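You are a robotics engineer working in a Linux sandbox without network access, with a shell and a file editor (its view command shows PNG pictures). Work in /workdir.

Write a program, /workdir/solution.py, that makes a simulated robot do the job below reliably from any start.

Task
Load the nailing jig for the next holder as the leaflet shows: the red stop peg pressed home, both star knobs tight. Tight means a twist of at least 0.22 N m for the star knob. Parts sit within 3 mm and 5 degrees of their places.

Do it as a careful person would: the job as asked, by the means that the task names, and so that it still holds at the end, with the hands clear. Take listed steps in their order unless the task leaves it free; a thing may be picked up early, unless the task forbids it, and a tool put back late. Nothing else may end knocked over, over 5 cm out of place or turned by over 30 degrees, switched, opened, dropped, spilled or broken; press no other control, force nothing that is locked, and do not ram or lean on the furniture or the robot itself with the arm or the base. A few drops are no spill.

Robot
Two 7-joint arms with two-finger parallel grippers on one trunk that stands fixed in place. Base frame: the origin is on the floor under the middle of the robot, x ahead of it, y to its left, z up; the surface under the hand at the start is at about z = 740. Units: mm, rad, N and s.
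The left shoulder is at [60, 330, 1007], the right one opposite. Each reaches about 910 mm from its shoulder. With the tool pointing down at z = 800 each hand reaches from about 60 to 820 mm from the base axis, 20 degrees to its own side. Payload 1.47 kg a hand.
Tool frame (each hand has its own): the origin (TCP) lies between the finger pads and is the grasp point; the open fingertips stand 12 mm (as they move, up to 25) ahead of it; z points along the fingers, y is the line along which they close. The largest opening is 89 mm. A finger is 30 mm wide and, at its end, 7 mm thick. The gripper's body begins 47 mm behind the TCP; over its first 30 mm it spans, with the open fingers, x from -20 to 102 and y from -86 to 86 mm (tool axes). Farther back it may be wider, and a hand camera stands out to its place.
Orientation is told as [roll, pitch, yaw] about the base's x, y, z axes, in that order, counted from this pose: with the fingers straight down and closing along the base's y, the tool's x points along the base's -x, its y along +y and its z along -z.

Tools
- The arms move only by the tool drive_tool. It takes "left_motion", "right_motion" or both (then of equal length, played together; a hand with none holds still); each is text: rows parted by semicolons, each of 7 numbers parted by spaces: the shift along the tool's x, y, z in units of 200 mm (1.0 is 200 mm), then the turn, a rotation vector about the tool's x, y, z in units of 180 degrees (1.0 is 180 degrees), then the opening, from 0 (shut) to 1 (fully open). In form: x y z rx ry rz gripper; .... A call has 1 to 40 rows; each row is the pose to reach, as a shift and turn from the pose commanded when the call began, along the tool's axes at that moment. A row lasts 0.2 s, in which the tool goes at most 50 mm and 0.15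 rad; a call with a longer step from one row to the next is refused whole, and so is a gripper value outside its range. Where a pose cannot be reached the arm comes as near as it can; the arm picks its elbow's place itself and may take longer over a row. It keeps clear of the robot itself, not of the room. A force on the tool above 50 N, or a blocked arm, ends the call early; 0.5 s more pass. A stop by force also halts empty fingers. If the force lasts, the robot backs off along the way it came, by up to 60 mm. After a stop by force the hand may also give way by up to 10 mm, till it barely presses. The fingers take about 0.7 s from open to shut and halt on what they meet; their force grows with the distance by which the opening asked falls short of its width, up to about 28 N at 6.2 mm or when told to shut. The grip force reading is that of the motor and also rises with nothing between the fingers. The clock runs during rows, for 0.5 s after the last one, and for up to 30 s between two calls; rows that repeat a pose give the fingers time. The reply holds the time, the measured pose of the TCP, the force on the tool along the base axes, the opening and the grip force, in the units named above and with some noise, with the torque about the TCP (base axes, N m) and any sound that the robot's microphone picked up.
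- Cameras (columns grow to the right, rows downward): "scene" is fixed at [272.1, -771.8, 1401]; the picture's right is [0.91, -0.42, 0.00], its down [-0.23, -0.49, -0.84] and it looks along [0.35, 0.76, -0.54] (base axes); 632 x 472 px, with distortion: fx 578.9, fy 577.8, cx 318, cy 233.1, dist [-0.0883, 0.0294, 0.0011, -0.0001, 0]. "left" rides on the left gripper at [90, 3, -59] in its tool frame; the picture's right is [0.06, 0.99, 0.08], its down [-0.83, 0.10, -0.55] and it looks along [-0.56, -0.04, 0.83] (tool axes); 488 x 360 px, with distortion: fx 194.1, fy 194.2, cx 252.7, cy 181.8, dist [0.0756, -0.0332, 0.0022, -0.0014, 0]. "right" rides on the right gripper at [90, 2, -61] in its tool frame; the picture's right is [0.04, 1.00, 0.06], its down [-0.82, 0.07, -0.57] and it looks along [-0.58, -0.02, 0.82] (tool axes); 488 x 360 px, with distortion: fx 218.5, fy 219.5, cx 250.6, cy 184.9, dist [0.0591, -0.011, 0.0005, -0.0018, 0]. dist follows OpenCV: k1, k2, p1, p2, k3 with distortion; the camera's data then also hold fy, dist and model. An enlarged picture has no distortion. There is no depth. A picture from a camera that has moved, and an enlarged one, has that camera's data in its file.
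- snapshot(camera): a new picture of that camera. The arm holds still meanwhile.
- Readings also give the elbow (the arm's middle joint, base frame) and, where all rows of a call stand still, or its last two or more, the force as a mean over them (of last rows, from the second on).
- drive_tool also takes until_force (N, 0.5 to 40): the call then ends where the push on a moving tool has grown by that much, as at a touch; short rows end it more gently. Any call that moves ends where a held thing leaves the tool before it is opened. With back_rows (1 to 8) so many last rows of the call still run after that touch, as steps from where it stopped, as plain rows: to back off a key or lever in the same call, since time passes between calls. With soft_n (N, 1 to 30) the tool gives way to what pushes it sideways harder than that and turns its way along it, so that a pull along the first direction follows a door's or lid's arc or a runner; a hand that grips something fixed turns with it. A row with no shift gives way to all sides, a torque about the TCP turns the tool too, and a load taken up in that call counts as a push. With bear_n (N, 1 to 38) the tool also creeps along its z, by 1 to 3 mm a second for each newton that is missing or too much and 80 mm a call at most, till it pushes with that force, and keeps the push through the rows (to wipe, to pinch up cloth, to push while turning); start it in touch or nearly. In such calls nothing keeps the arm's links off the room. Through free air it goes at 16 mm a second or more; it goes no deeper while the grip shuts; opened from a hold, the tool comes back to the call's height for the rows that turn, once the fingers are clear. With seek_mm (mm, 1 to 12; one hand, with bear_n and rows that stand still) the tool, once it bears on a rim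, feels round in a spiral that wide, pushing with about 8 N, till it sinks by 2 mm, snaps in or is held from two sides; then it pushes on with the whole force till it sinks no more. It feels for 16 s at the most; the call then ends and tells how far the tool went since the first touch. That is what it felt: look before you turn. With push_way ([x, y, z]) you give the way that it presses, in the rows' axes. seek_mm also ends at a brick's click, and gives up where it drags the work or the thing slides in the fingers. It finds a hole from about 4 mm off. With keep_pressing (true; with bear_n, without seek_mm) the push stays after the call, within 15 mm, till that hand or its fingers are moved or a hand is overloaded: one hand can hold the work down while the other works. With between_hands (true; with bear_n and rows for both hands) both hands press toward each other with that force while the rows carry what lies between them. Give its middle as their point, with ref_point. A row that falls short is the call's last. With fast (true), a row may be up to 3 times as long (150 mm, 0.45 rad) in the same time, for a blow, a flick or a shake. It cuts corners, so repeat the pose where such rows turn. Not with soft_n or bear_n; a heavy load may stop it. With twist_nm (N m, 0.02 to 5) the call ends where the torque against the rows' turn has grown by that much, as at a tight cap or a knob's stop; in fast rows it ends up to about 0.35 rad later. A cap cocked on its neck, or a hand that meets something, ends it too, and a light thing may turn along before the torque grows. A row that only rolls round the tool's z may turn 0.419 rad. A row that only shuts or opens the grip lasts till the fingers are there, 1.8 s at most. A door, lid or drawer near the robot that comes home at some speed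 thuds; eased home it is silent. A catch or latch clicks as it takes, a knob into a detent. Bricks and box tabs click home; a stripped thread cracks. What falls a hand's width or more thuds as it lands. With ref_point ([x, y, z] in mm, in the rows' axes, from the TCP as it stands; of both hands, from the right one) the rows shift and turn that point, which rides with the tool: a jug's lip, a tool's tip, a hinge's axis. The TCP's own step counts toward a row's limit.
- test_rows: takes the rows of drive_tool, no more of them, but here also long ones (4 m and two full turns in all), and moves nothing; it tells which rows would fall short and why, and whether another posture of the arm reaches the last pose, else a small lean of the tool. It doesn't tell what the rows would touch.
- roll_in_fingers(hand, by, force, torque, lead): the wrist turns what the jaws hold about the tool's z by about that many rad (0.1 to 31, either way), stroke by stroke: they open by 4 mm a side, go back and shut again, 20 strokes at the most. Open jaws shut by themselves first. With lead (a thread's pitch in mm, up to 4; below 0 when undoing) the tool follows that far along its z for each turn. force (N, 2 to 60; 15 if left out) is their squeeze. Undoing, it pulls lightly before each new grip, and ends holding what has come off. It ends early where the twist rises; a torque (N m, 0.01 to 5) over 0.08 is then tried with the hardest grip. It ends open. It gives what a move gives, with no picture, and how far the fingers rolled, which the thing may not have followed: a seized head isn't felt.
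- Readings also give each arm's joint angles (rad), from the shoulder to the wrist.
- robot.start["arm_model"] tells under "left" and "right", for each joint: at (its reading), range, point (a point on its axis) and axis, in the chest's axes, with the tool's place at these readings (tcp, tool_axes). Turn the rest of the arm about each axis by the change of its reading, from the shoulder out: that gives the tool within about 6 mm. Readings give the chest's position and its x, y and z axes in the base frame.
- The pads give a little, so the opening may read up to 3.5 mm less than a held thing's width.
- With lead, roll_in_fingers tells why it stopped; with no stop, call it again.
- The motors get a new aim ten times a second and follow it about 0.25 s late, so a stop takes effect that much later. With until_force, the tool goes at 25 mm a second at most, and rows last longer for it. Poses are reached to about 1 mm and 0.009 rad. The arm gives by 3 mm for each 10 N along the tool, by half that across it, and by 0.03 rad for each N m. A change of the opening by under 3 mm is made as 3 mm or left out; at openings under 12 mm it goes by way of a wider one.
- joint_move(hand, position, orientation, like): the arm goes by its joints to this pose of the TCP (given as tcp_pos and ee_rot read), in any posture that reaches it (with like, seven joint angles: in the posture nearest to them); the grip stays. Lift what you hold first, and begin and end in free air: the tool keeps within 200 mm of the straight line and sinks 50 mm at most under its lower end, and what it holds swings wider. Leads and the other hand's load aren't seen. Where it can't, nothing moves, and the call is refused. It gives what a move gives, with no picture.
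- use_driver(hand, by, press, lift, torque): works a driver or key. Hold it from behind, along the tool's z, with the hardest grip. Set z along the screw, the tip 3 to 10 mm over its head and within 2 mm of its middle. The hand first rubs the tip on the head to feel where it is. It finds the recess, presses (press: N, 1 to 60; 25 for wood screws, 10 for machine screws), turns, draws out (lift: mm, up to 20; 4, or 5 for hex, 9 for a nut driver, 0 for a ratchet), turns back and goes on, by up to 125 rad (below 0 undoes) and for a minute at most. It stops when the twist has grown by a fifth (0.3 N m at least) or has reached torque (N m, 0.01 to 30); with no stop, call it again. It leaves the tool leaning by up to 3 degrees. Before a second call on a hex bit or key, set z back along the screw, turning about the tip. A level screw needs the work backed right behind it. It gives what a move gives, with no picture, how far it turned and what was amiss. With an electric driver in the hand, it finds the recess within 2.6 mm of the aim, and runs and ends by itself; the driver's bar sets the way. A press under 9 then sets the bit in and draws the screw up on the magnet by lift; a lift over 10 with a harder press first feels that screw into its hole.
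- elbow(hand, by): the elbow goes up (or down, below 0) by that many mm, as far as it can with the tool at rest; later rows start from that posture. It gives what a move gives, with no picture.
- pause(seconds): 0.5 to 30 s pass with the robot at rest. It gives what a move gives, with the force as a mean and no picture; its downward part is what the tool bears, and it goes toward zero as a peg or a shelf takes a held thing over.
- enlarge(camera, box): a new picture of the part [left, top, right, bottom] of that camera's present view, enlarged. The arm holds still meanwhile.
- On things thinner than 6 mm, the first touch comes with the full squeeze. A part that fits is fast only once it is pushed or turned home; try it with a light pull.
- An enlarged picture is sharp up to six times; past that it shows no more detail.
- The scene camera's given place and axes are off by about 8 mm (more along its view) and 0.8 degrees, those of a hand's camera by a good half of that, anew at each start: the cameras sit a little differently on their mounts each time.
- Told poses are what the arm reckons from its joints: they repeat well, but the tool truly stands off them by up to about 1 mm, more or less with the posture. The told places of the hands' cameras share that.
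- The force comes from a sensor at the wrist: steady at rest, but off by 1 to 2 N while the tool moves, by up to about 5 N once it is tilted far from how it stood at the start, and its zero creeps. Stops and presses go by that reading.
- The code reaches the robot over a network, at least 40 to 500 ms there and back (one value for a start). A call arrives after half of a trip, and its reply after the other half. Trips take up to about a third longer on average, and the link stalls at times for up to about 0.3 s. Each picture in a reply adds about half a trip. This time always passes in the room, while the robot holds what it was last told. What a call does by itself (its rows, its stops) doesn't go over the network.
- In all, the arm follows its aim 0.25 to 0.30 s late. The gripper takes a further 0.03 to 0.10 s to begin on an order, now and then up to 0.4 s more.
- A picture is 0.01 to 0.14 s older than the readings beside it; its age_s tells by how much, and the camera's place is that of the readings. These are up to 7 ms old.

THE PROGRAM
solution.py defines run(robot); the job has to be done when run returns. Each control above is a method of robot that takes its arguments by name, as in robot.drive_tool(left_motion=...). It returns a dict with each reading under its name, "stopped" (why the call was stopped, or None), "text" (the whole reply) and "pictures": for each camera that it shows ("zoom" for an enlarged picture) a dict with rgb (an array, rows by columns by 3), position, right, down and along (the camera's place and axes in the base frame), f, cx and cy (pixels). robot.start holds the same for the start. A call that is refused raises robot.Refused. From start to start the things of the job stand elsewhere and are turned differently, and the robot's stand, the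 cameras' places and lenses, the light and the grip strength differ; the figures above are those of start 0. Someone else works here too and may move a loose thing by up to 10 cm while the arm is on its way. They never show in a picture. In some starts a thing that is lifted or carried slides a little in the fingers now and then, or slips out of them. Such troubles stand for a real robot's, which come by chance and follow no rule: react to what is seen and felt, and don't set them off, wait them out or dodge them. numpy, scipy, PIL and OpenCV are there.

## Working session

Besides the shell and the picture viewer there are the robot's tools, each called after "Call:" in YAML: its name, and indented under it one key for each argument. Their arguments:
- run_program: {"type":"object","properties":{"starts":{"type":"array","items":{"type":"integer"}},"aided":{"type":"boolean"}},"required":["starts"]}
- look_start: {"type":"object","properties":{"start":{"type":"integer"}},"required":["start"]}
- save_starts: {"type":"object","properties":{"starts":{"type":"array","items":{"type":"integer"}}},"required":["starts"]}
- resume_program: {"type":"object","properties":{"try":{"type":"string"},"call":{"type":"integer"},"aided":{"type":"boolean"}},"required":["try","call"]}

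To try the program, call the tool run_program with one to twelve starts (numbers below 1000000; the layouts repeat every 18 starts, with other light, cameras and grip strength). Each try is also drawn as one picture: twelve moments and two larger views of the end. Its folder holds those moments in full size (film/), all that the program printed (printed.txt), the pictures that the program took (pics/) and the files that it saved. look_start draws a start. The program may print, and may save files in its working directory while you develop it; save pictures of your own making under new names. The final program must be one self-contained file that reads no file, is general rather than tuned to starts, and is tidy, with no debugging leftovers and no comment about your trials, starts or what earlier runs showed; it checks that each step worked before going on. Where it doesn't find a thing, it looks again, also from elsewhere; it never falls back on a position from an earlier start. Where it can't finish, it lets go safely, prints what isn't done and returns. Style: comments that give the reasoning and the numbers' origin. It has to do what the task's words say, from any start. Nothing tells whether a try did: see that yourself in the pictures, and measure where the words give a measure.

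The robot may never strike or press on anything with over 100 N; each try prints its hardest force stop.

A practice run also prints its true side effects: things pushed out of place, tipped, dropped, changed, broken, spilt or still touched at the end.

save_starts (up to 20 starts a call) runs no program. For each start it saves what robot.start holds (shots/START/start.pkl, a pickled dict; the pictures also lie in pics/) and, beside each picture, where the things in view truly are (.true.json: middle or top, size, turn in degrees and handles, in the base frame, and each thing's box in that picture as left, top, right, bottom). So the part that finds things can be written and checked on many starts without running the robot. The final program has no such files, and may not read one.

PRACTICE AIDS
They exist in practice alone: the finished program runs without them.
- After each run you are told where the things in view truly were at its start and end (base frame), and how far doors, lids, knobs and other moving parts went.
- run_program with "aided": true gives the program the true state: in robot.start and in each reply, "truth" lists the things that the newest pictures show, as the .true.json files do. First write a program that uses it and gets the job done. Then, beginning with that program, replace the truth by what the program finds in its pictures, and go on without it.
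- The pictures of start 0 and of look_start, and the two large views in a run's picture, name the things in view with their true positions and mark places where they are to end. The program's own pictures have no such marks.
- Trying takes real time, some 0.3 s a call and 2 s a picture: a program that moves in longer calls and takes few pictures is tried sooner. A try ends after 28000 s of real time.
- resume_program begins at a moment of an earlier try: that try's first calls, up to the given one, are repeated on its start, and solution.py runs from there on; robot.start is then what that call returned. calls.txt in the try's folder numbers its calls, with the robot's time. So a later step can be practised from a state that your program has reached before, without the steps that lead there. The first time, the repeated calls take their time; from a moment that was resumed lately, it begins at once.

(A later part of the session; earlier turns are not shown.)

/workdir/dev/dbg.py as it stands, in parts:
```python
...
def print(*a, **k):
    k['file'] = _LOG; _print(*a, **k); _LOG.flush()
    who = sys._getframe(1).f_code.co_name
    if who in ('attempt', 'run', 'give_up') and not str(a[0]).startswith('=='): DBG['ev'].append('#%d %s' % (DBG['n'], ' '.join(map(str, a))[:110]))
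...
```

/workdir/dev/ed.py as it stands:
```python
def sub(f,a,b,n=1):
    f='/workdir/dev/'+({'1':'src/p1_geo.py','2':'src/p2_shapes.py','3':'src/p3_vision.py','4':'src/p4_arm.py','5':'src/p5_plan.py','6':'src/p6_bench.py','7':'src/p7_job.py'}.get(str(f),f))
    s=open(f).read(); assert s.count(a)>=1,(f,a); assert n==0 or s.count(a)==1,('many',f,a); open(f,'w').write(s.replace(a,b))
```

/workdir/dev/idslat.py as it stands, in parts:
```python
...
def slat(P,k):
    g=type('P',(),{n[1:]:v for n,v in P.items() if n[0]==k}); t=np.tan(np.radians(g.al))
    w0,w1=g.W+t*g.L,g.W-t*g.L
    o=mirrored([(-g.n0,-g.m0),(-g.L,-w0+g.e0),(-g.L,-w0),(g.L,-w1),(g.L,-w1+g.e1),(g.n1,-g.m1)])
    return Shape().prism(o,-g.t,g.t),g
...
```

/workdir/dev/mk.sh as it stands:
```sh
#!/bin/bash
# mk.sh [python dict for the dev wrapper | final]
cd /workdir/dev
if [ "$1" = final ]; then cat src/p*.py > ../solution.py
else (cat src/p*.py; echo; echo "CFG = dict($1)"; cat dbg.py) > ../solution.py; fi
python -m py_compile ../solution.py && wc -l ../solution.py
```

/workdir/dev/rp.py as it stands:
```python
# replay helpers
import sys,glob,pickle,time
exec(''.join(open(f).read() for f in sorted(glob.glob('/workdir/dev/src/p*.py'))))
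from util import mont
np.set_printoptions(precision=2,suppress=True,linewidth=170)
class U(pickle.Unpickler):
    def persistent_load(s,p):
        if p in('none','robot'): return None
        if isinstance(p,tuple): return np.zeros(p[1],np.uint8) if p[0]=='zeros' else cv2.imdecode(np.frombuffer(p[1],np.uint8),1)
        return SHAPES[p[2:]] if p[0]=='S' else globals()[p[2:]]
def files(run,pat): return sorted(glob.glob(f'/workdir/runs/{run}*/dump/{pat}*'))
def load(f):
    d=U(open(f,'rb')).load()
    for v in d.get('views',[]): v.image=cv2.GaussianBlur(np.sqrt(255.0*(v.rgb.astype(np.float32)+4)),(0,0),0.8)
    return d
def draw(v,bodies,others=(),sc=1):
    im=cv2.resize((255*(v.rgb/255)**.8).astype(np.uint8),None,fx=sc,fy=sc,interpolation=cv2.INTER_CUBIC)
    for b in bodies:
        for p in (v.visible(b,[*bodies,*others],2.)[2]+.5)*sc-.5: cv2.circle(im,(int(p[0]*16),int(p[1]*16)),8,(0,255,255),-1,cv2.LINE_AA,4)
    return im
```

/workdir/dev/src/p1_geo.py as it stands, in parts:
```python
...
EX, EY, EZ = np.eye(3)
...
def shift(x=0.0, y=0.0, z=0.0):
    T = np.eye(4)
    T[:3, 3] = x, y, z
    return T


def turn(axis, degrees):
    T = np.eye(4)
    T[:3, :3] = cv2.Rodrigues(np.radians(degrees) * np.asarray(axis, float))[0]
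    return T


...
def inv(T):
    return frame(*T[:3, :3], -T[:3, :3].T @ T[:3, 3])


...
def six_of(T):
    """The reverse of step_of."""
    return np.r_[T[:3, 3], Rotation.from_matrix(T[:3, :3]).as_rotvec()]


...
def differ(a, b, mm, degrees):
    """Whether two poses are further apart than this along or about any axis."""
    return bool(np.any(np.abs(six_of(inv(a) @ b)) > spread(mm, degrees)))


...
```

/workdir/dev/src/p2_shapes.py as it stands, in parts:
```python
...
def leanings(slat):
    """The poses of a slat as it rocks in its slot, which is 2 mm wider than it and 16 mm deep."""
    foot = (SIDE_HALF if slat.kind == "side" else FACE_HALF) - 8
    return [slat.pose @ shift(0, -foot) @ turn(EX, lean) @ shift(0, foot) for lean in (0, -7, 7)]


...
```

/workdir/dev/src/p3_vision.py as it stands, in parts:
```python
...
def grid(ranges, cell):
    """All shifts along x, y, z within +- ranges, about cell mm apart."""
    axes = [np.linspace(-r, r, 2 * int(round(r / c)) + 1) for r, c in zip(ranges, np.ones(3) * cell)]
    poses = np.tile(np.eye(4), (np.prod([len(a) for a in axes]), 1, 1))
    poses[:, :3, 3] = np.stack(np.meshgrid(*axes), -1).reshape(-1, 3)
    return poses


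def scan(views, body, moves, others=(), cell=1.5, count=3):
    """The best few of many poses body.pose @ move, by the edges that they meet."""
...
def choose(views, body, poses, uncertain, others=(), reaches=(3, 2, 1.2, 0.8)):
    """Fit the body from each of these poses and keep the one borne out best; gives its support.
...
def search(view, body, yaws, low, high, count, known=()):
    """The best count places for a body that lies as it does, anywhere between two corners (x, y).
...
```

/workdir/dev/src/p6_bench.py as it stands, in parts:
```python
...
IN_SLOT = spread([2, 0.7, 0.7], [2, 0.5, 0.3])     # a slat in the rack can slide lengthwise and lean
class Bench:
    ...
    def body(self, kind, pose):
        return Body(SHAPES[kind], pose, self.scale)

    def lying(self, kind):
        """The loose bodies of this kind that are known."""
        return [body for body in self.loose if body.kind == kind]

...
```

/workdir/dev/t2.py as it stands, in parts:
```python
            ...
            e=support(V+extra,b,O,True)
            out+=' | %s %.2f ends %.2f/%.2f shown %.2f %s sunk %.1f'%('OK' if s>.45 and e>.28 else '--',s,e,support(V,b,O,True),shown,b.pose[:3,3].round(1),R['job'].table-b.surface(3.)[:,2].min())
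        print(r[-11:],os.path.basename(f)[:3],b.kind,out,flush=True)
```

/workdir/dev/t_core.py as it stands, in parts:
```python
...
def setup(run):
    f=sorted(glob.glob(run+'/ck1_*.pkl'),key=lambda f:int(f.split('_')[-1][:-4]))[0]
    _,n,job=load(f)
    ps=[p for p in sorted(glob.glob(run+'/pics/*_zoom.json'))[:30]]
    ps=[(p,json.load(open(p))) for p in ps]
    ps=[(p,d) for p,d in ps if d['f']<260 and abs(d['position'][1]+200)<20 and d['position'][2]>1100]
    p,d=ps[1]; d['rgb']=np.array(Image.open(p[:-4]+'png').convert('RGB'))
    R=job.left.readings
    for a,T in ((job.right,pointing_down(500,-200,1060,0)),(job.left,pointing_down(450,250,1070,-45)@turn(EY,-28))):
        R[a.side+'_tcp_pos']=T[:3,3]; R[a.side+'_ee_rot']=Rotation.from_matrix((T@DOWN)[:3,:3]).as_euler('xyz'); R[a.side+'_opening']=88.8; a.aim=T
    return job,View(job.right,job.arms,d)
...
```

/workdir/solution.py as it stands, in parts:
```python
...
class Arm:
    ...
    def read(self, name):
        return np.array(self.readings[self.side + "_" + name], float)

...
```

```bash
cd /workdir/dev && sed -i "s/_,n,job=load(f)/_,n,job=U(open(f,'rb')).load()/" t_core.py && python t_core.py
```

```text
047_start106 grain 1.85 rank [0] [0] true 0.32 0.60 other 0.29 0.26 | rank [0] [0] true 0.32 0.60 other 0.29 0.26
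047_start107 grain 1.48 rank [0] [0] true 0.31 0.52 other 0.26 0.28 | rank [0] [0] true 0.31 0.52 other 0.26 0.28
047_start108 grain 1.53 rank [0] [0] true 0.37 0.62 other 0.29 0.29 | rank [0] [0] true 0.37 0.62 other 0.29 0.29
047_start109 grain 1.14 rank [0] [0] true 0.46 0.58 other 0.35 0.38 | rank [0] [0] true 0.46 0.58 other 0.35 0.38
047_start110 grain 1.55 rank [0] [0] true 0.38 0.58 other 0.29 0.31 | rank [0] [0] true 0.38 0.58 other 0.29 0.31
047_start111 grain 1.57 rank [0] [0] true 0.44 0.59 other 0.35 0.31 | rank [0] [0] true 0.44 0.59 other 0.35 0.31
047_start112 grain 1.52 rank [0] [0] true 0.36 0.57 other 0.33 0.27 | rank [0] [0] true 0.36 0.57 other 0.33 0.27
047_start113 grain 1.15 rank [0] [0] true 0.39 0.58 other 0.29 0.41 | rank [0] [0] true 0.39 0.58 other 0.29 0.41
047_start114 grain 1.69 rank [0] [0] true 0.47 0.67 other 0.38 0.28 | rank [0] [0] true 0.47 0.67 other 0.38 0.28
047_start115 grain 1.35 rank [0] [0] true 0.43 0.69 other 0.36 0.36 | rank [0] [0] true 0.43 0.69 other 0.36 0.36
047_start116 grain 1.73 rank [0] [0] true 0.38 0.63 other 0.31 0.37 | rank [0] [0] true 0.38 0.63 other 0.31 0.37
047_start117 grain 1.48 rank [0] [0] true 0.37 0.55 other 0.29 0.32 | rank [0] [0] true 0.37 0.55 other 0.29 0.32
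048_start118 grain 1.53 rank [0] [0] true 0.39 0.61 other 0.31 0.33 | rank [0] [0] true 0.39 0.61 other 0.31 0.33
048_start119 grain 1.31 rank [0] [0] true 0.38 0.66 other 0.26 0.38 | rank [0] [0] true 0.38 0.66 other 0.26 0.38
048_start120 grain 1.13 rank [0] [0] true 0.39 0.64 other 0.31 0.37 | rank [0] [0] true 0.39 0.64 other 0.31 0.37
048_start121 grain 1.49 rank [0] [0] true 0.33 0.47 other 0.25 0.33 | rank [0] [0] true 0.33 0.47 other 0.25 0.33
048_start122 grain 1.18 rank [0] [0] true 0.39 0.71 other 0.29 0.37 | rank [0] [0] true 0.39 0.71 other 0.29 0.37
048_start123 grain 1.39 rank [0] [0] true 0.36 0.63 other 0.31 0.27 | rank [0] [0] true 0.36 0.63 other 0.31 0.27
048_start124 grain 1.44 rank [0] [0] true 0.36 0.70 other 0.32 0.37 | rank [0] [0] true 0.36 0.70 other 0.32 0.37
048_start125 grain 1.48 rank [0] [0] true 0.38 0.66 other 0.32 0.34 | rank [0] [0] true 0.38 0.66 other 0.32 0.34
048_start126 grain 1.26 rank [0] [0] true 0.34 0.54 other 0.27 0.36 | rank [0] [0] true 0.34 0.54 other 0.27 0.36
048_start127 grain 1.62 rank [0] [0] true 0.44 0.61 other 0.34 0.34 | rank [0] [0] true 0.44 0.61 other 0.34 0.34
048_start128 grain 1.69 rank [0] [0] true 0.38 0.60 other 0.30 0.31 | rank [0] [0] true 0.38 0.60 other 0.30 0.31
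048_start129 grain 1.50 rank [0] [0] true 0.35 0.55 other 0.31 0.34 | rank [0] [0] true 0.35 0.55 other 0.31 0.34
049_start130 grain 1.82 rank [0] [0] true 0.30 0.51 other 0.26 0.33 | rank [0] [0] true 0.30 0.51 other 0.26 0.33
049_start131 grain 1.95 rank [0] [0] true 0.28 0.51 other 0.23 0.33 | rank [0] [0] true 0.28 0.51 other 0.23 0.33
049_start132 grain 1.69 rank [0] [0] true 0.36 0.52 other 0.32 0.33 | rank [0] [0] true 0.36 0.52 other 0.32 0.33
049_start133 grain 1.45 rank [0] [0] true 0.40 0.64 other 0.33 0.41 | rank [0] [0] true 0.40 0.64 other 0.33 0.41
049_start134 grain 1.48 rank [0] [0] true 0.40 0.73 other 0.32 0.38 | rank [0] [0] true 0.40 0.73 other 0.32 0.38
049_start135 grain 1.03 rank [0] [0] true 0.31 0.51 other 0.24 0.29 | rank [0] [0] true 0.31 0.51 other 0.26 0.27
049_start136 grain 1.73 rank [0] [0] true 0.43 0.60 other 0.32 0.34 | rank [0] [0] true 0.43 0.60 other 0.32 0.34
049_start137 grain 1.32 rank [1] [0] true 0.26 0.55 other 0.24 0.22 | rank [1] [0] true 0.26 0.55 other 0.27 0.18
049_start138 grain 1.49 rank [0] [0] true 0.31 0.51 other 0.26 0.24 | rank [0] [0] true 0.31 0.51 other 0.26 0.24
049_start139 grain 1.90 rank [] [] true 0.00 0.00 other 0.30 0.24 | rank [6] [0] true 0.23 0.35 other 0.25 0.24
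049_start140 grain 1.23 rank [0] [0] true 0.33 0.63 other 0.26 0.32 | rank [0] [0] true 0.33 0.63 other 0.26 0.32
049_start141 grain 1.15 rank [0] [0] true 0.41 0.62 other 0.27 0.43 | rank [0] [0] true 0.41 0.62 other 0.27 0.43
```

```bash
cd /workdir/dev && cat > t_core2.py <<'E'
from t_core import *
import rp
def mk(c):
    def edge_field(image):
        gx, gy = (np.nan_to_num(cv2.Sobel(image, -1, *d) / 8) for d in ((1, 0), (0, 1)))
        double = ((gx * gx - gy * gy).sum(2) + 2j * (gx * gy).sum(2)).astype(np.complex64)
        size = np.sqrt(np.abs(double))
        return double / (size * (size + c) + 1e-6)
    return edge_field
for run in sorted(glob.glob('/workdir/runs/049_*'))+sorted(glob.glob('/workdir/runs/047_*'))[:7]:
  job,v=setup(run); print(run[-12:],end=' ')
  for kind in ('core','guide','knob'):
    c=job.lying(kind); true=[b.pose for b in c] if c else [shift(469.4,-275.5,743)@turn(EZ,-110.7)]
    print('|',kind,end=' ')
    for k in (3.0,1.0):
        rp.edge_field=mk(k)
        F=search(v,job.body(kind,shift(0,0,job.table)),range(0,60,6) if kind=='knob' else range(-180,180,4),(370,-460),(830,120),60,[job.jig])
        ok=[any(not differ(p,t,6,360 if kind=='knob' else 6) for t in true) for s,p in F]
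        far=[s for s,p in F if all(differ(p,t,40,360) for t in true)]
        r=[i for i,o in enumerate(ok) if o][:len(true)]
        print(r,'%.2f/%.2f'%(F[r[-1]][0] if r else 0,far[0]),end='  ')
  print(flush=True)
E
python t_core2.py
```

```text
049_start130 | core [0] 0.30/0.27  [0] 0.36/0.31  | guide [0] 0.44/0.20  [0] 0.49/0.22  | knob [0, 1] 0.44/0.17  [0, 1] 0.49/0.21  
049_start131 | core [0] 0.28/0.26  [0] 0.35/0.31  | guide [0] 0.43/0.19  [0] 0.48/0.22  | knob [0, 1] 0.35/0.18  [0, 1] 0.39/0.21  
049_start132 | core [0] 0.36/0.28  [0] 0.43/0.32  | guide [0] 0.43/0.21  [0] 0.48/0.25  | knob [0, 1] 0.32/0.19  [0, 1] 0.35/0.24  
049_start133 | core [0] 0.40/0.30  [0] 0.47/0.34  | guide [0] 0.44/0.23  [0] 0.49/0.27  | knob [0, 1] 0.35/0.18  [0, 1] 0.40/0.22  
049_start134 | core [0] 0.40/0.32  [0] 0.45/0.35  | guide [0] 0.46/0.22  [0] 0.50/0.25  | knob [0, 1] 0.32/0.20  [0, 1] 0.37/0.22  
049_start135 | core [0] 0.31/0.29  [0] 0.38/0.32  | guide [0] 0.46/0.17  [0] 0.51/0.23  | knob [0, 1] 0.37/0.20  [0, 1] 0.43/0.23  
049_start136 | core [0] 0.43/0.32  [0] 0.49/0.36  | guide [0] 0.43/0.21  [0] 0.49/0.24  | knob [0, 1] 0.32/0.19  [0, 1] 0.37/0.23  
049_start137 | core [1] 0.26/0.27  [0] 0.32/0.31  | guide [0] 0.42/0.21  [0] 0.48/0.23  | knob [0, 1] 0.29/0.17  [0, 1] 0.35/0.20  
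049_start138 | core [0] 0.31/0.30  [0] 0.36/0.32  | guide [0] 0.42/0.21  [0] 0.47/0.27  | knob [0, 1] 0.32/0.18  [0, 1] 0.37/0.24  
049_start139 | core [14] 0.23/0.30  [7] 0.29/0.33  | guide [0] 0.43/0.18  [0] 0.48/0.20  | knob [0, 1] 0.30/0.20  [0, 1] 0.34/0.24  
049_start140 | core [0] 0.33/0.30  [0] 0.39/0.35  | guide [0] 0.47/0.22  [0] 0.51/0.26  | knob [0, 1] 0.42/0.19  [0, 1] 0.46/0.22  
049_start141 | core [0] 0.41/0.30  [0] 0.48/0.34  | guide [0] 0.51/0.22  [0] 0.55/0.26  | knob [0, 1] 0.39/0.18  [0, 1] 0.45/0.20  
047_start106 | core [0] 0.32/0.28  [0] 0.39/0.31  | guide [0] 0.43/0.20  [0] 0.49/0.25  | knob [0, 1] 0.38/0.17  [0, 1] 0.44/0.20  
047_start107 | core [0] 0.31/0.29  [0] 0.38/0.33  | guide [0] 0.46/0.23  [0] 0.50/0.27  | knob [0, 1] 0.42/0.19  [0, 1] 0.47/0.21  
047_start108 | core [0] 0.37/0.29  [0] 0.43/0.32  | guide [0] 0.47/0.21  [0] 0.51/0.26  | knob [0, 1] 0.44/0.19  [0, 1] 0.49/0.21  
047_start109 | core [0] 0.46/0.27  [0] 0.53/0.31  | guide [0] 0.45/0.23  [0] 0.50/0.27  | knob [0, 1] 0.40/0.20  [0, 1] 0.45/0.22  
047_start110 | core [0] 0.38/0.29  [0] 0.46/0.33  | guide [0] 0.48/0.21  [0] 0.53/0.25  | knob [0, 1] 0.34/0.18  [0, 1] 0.39/0.19  
047_start111 | core [0] 0.44/0.31  [0] 0.49/0.34  | guide [0] 0.45/0.20  [0] 0.49/0.24  | knob [0, 1] 0.36/0.19  [0, 1] 0.40/0.21  
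047_start112 | core [0] 0.36/0.29  [0] 0.42/0.32  | guide [0] 0.48/0.23  [0] 0.52/0.29  | knob [0, 1] 0.42/0.19  [0, 1] 0.47/0.21  
```

```bash
cd /workdir/dev && cat > t_rack.py <<'E'
from rp import *
for f in sorted(glob.glob('/workdir/runs/04[789]_*/dump/*_sight_face.pkl')+glob.glob('/workdir/runs/04[789]_*/dump/*_sight_side.pkl')):
    d=load(f); b=d['body']; V=d['views']; O=d['others']
    if len(V)!=3 or not b.racked: continue
    p0=d['poses'][0]; out=[]
    for mode in (0,1):
        b.pose=p0
        for v in V: v.slack=np.eye(4)
        if mode==0: poses=d['poses']
        else:
            moves=np.concatenate([grid((6,2.4,7.2),1.2)@inv(p0)@p for p in leanings(b)])
            poses=[p0]+scan(V,b,moves,O)
        s=choose(V,b,poses,d['uncertain'],O); x=six_of(inv(p0)@b.pose); out.append((s,x))
    if abs(out[0][0]-out[1][0])>0.03 or out[0][0]<0.6: print(f[14:],*['%.2f %s %.1f |'%(s,x[:3],np.degrees(x[3])) for s,x in out],flush=True)
E
python t_rack.py
```

```text
047_start108/dump/126_sight_side.pkl 0.82 [1.09 0.14 1.96] -0.6 | 0.79 [0.3  0.84 2.15] -0.9 |
047_start115/dump/091_sight_side.pkl 0.63 [ 1.31  0.81 -0.  ] -0.2 | 0.55 [-0.26  1.38 -0.51] 0.9 |
047_start117/dump/091_sight_side.pkl 0.76 [1.67 1.56 1.43] 0.8 | 0.70 [1.7  1.49 1.3 ] 0.2 |
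048_start118/dump/125_sight_side.pkl 0.60 [0.66 0.04 0.71] 0.5 | 0.60 [0.66 0.04 0.71] 0.5 |
048_start119/dump/091_sight_side.pkl 0.47 [-6.46 -0.32 -4.75] -2.8 | 0.58 [-6.75 -0.47 -2.81] -7.7 |
048_start119/dump/126_sight_side.pkl 0.70 [7.52 1.91 0.13] 2.1 | 0.64 [-0.68  1.78 -0.05] 2.3 |
048_start121/dump/093_sight_side.pkl 0.57 [ 1.32  1.57 -0.26] 0.3 | 0.57 [ 1.32  1.57 -0.26] 0.3 |
048_start124/dump/092_sight_side.pkl 0.68 [ 3.21 -1.05 -0.07] -0.4 | 0.64 [0.52 0.27 0.11] -0.4 |
049_start131/dump/127_sight_side.pkl 0.76 [0.28 0.38 0.77] -0.9 | 0.73 [0.38 0.51 3.4 ] -6.7 |
049_start133/dump/127_sight_side.pkl 0.85 [-0.43  0.62  0.06] -0.4 | 0.81 [-0.37  0.43 -0.37] 0.5 |
049_start135/dump/176_sight_face.pkl 0.69 [ 0.7   1.08 -0.55] -0.7 | 0.72 [ 0.28  0.62 -1.62] 0.8 |
049_start137/dump/121_sight_side.pkl 0.78 [0.49 1.26 1.3 ] -0.3 | 0.65 [0.4  1.49 1.25] -0.3 |
049_start138/dump/127_sight_side.pkl 0.58 [0.05 2.82 5.87] -1.4 | 0.57 [ 1.98 -1.11  4.46] -2.3 |
049_start138/dump/161_sight_face.pkl 0.61 [ 3.39 -0.14  6.78] 0.5 | 0.65 [3.1  0.12 6.78] 0.6 |
049_start139/dump/324_sight_face.pkl 0.47 [ 0.21 -8.31 -4.98] -0.7 | 0.58 [ 0.31  1.48 -7.01] -6.5 |
```

```bash
cd /workdir/dev && cat > t_rack.py <<'E'
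from rp import *
n=0
for f in sorted(glob.glob('/workdir/runs/04[789]_*/dump/*_sight_face.pkl')+glob.glob('/workdir/runs/04[789]_*/dump/*_sight_side.pkl')):
    d=load(f); b=d['body']; V=d['views']; O=d['others']
    if len(V)!=3 or not b.racked: continue
    p0=d['poses'][0]; out=[]; n+=1
    for mode in (0,1,2):
        b.pose=p0
        for v in V: v.slack=np.eye(4)
        if mode==0: poses=d['poses']
        elif mode==1: poses=leanings(b)+d['poses'][1:]
        else:
            moves=np.concatenate([grid((6,2.4,7.2),1.2)@inv(p0)@p for p in leanings(b)[1:]])
            poses=d['poses']+scan(V,b,moves,O)
        s=choose(V,b,poses,d['uncertain'],O); x=six_of(inv(p0)@b.pose); out.append((s,x))
    if np.ptp([o[0] for o in out])>0.02 or out[0][0]<0.6: print(f[14:],*['%.2f %s %.1f |'%(s,x[:3],np.degrees(x[3])) for s,x in out],flush=True)
print(n)
E
python t_rack.py
```

```text
048_start118/dump/125_sight_side.pkl 0.60 [0.66 0.04 0.71] 0.5 | 0.60 [0.66 0.04 0.71] 0.5 | 0.60 [0.66 0.04 0.71] 0.5 |
048_start119/dump/091_sight_side.pkl 0.47 [-6.46 -0.32 -4.75] -2.8 | 0.47 [-6.46 -0.32 -4.75] -2.8 | 0.58 [-6.75 -0.47 -2.81] -7.7 |
048_start121/dump/093_sight_side.pkl 0.57 [ 1.32  1.57 -0.26] 0.3 | 0.57 [ 1.32  1.57 -0.26] 0.3 | 0.57 [ 1.32  1.57 -0.26] 0.3 |
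049_start132/dump/128_sight_side.pkl 0.67 [-0.18  0.84  1.  ] -0.0 | 0.67 [-0.18  0.84  1.  ] -0.0 | 0.71 [ 0.26 -0.12 -1.53] 5.9 |
049_start138/dump/127_sight_side.pkl 0.58 [0.05 2.82 5.87] -1.4 | 0.58 [0.05 2.82 5.87] -1.4 | 0.58 [0.05 2.82 5.87] -1.4 |
049_start139/dump/324_sight_face.pkl 0.47 [ 0.21 -8.31 -4.98] -0.7 | 0.57 [ 0.23  1.39 -6.97] -6.5 | 0.58 [ 0.31  1.48 -7.01] -6.5 |
108
```

```bash
cd /workdir/dev && rm -rf src_v12 && cp -r src src_v12 && python - <<'E'
from ed import sub
sub(2,'''    """The poses of a slat as it rocks in its slot, which is 2 mm wider than it and 16 mm deep."""''','''    """The moves of a slat as it rocks in its slot, which is 2 mm wider than it and 16 mm deep."""''')
sub(2,"return [slat.pose @ shift(0, -foot) @ turn(EX, lean) @ shift(0, foot) for lean in (0, -7, 7)]","return np.array([shift(0, -foot) @ turn(EX, lean) @ shift(0, foot) for lean in (0, -7, 7)])")
sub(6,"poses = [pose @ shift(x) for pose in leanings(slat) for x in (0, -3, 3)]","poses = [slat.pose @ lean @ shift(x) for lean in leanings(slat) for x in (0, -3, 3)]")
sub(6,"choose(views, slat, leanings(slat), IN_SLOT,","choose(views, slat, slat.pose @ leanings(slat), IN_SLOT,")
sub(6,"""        return choose(views, body, [body.pose] + scan(views, body, moves, others), body.play, others)
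""","""        leans = leanings(body) if body.racked and aside else [np.eye(4)]
        poses = [pose for lean in leans for pose in scan(views, body, lean @ moves, others)]
        return choose(views, body, [body.pose, *poses], body.play, others)
""")
sub(6,"""        for score, pose in search(wide[0], rest, yaws.get(kind, range(-180, 180, 4)),
                                  (370, low), (830, high), 12, known):
""","""        guesses = 36 if kind == "core" else 12                       # it has nearly the table's colour
        for score, pose in search(wide[0], rest, yaws.get(kind, range(-180, 180, 4)),
                                  (370, low), (830, high), guesses, known):
""")
sub(7,"shift(0, 0, 9) @ grid((13.5, 0, 16.5), 1.5)","shift(0, 0, 7.5) @ grid((13.5, 0, 18), 1.5)")
E
cat > t_rack.py <<'E'
from rp import *
n=0
for f in sorted(glob.glob('/workdir/runs/04[789]_*/dump/*_sight_face.pkl')+glob.glob('/workdir/runs/04[789]_*/dump/*_sight_side.pkl')):
    d=load(f); b=d['body']; V=d['views']; O=d['others']
    if len(V)!=3 or not b.racked: continue
    p0=d['poses'][0]; out=[]; n+=1
    for mode in (0,1):
        b.pose=p0
        for v in V: v.slack=np.eye(4)
        moves=grid(2.4 * b.play[:3], 1.2)
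        poses=[p0]+[pose for lean in leanings(b) for pose in scan(V, b, lean @ moves, O)] if mode else d['poses']
        s=choose(V,b,poses,d['uncertain'],O); x=six_of(inv(p0)@b.pose); out.append((s,x))
    if np.ptp([o[0] for o in out])>0.02 or out[0][0]<0.6: print(f[14:],*['%.2f %s %.1f |'%(s,x[:3],np.degrees(x[3])) for s,x in out],flush=True)
print(n)
E
python t_rack.py; grep -n "leanings" src/*.py
```

```text
048_start118/dump/125_sight_side.pkl 0.60 [0.66 0.04 0.71] 0.5 | 0.60 [0.66 0.04 0.71] 0.5 |
048_start119/dump/091_sight_side.pkl 0.47 [-6.46 -0.32 -4.75] -2.8 | 0.58 [-6.69 -0.57 -2.83] -7.7 |
048_start121/dump/093_sight_side.pkl 0.57 [ 1.32  1.57 -0.26] 0.3 | 0.57 [ 1.32  1.57 -0.26] 0.3 |
048_start128/dump/091_sight_side.pkl 0.63 [0.98 1.06 0.8 ] -1.3 | 0.66 [ 1.87  0.21 -1.64] 3.7 |
049_start132/dump/128_sight_side.pkl 0.67 [-0.18  0.84  1.  ] -0.0 | 0.71 [ 0.27 -0.12 -1.56] 6.0 |
049_start135/dump/176_sight_face.pkl 0.69 [ 0.7   1.08 -0.55] -0.7 | 0.72 [ 0.28  0.62 -1.62] 0.8 |
049_start138/dump/127_sight_side.pkl 0.58 [0.05 2.82 5.87] -1.4 | 0.58 [0.05 2.82 5.87] -1.4 |
049_start139/dump/324_sight_face.pkl 0.47 [ 0.21 -8.31 -4.98] -0.7 | 0.58 [ 0.37  1.54 -6.99] -6.5 |
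108
src/p2_shapes.py:121:def leanings(slat):
src/p6_bench.py:162:        leans = leanings(body) if body.racked and aside else [np.eye(4)]
src/p6_bench.py:276:                poses = [slat.pose @ lean @ shift(x) for lean in leanings(slat) for x in (0, -3, 3)]
src/p6_bench.py:313:                choose(views, slat, slat.pose @ leanings(slat), IN_SLOT, self.things(slat), (2, 1.2, 0.8))
```

```bash
cd /workdir/dev && ./mk.sh ""
```

```text
2309 ../solution.py
```

Call:
run_program:
  starts: [139,142,143,144,145,146,147,148,149,150,151,152]

```text
start 139: the simulator could not run this start; take another

start 142: the simulator could not run this start; take another

start 143: the simulator could not run this start; take another

start 144: the simulator could not run this start; take another

start 145: the simulator could not run this start; take another

start 146: the simulator could not run this start; take another

start 147: the simulator could not run this start; take another

start 148: the simulator could not run this start; take another

start 149: the simulator could not run this start; take another

start 150: the simulator could not run this start; take another

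start 151: the simulator could not run this start; take another

start 152: the simulator could not run this start; take another
```

```bash
df -h /workdir /tmp | cat; free -m; ps -u $(id -u) -o pid,rss,etime,cmd --sort=-rss | head -5 | cut -c1-150; ls -d /workdir/runs/05* 2>/dev/null; cd /workdir && python -m py_compile solution.py && echo compiles
```

```text
Filesystem      Size  Used Avail Use% Mounted on
/dev/vda        252G   19G   63G  23% /
/dev/vda        252G   19G   63G  23% /
               total        used        free      shared  buff/cache   available
Mem:            3984         419        3531          13         315        3565
Swap:              0           0           0
  PID   RSS     ELAPSED CMD
  945  5468    14:22:38 bash /dev/fd/3
15157  3912       00:00 ps -u 1000 -o pid,rss,etime,cmd --sort=-rss
15150  3672       00:00 bash /dev/fd/3
15159  3316       00:00 cut -c1-150
/workdir/runs/050_start139
/workdir/runs/050_start142
/workdir/runs/050_start143
/workdir/runs/050_start144
/workdir/runs/050_start145
/workdir/runs/050_start146
/workdir/runs/050_start147
/workdir/runs/050_start148
/workdir/runs/050_start149
/workdir/runs/050_start150
/workdir/runs/050_start151
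/workdir/runs/050_start152
compiles
```

Call:
run_program:
  starts: [153]

```text
start 153: the program ran to its end; ended at 970 s after 400 calls; force stops 0; side effects: none; picture: runs/051_start153/film.png
truly, at the start (base frame, mm): side slat middle [653.0, 180.0, 776.0], turned -112.0 degrees; side slat middle [696.0, 161.0, 776.0], turned 68.0 degrees; tapered core middle [508.0, -288.0, 774.0], turned -95.0 degrees; face slat middle [611.0, 198.0, 795.0], turned 68.0 degrees; nail guide middle [657.0, -292.0, 758.0], turned -90.0 degrees; stop peg middle [511.0, 14.0, 803.0], turned 178.0 degrees; star knob middle [453.0, -52.0, 753.0], turned -105.0 degrees; star knob middle [422.0, -152.0, 753.0], turned -77.0 degrees; peg block middle [511.0, 14.0, 755.0], turned -107.0 degrees
truly, at the end (base frame, mm): side slat middle [686.0, -64.0, 804.0], turned -101.0 degrees; side slat middle [610.0, -56.0, 804.0], turned -92.0 degrees; tapered core middle [648.0, -60.0, 792.0], turned -96.0 degrees; face slat middle [648.0, -59.0, 842.0], turned -96.0 degrees; nail guide middle [647.0, -60.0, 860.0], turned -96.0 degrees; stop peg middle [584.0, -54.0, 798.0], turned 173.0 degrees; star knob middle [655.0, 13.0, 861.0], turned -28.0 degrees; star knob middle [640.0, -134.0, 861.0], turned 22.0 degrees; slat stand middle [653.0, 179.0, 756.0], turned -112.0 degrees; peg block middle [511.0, 14.0, 755.0], turned -107.0 degrees
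steps 14 calls 400 cpu 177 | #400 The jig is loaded.
```

```bash
cd /workdir/dev && cat mk.sh && ./mk.sh final && wc /workdir/solution.py && python -c "import ast;ast.parse(open('/workdir/solution.py').read())" && grep -n -i -E "open\(|debug|dump|imwrite|pickle|truth|start [0-9]|trial|run 0" /workdir/solution.py
```

```text
#!/bin/bash
# mk.sh [python dict for the dev wrapper | final]
cd /workdir/dev
if [ "$1" = final ]; then cat src/p*.py > ../solution.py
else (cat src/p*.py; echo; echo "CFG = dict($1)"; cat dbg.py) > ../solution.py; fi
python -m py_compile ../solution.py && wc -l ../solution.py
2151 ../solution.py
  2151  14762 114621 /workdir/solution.py
```

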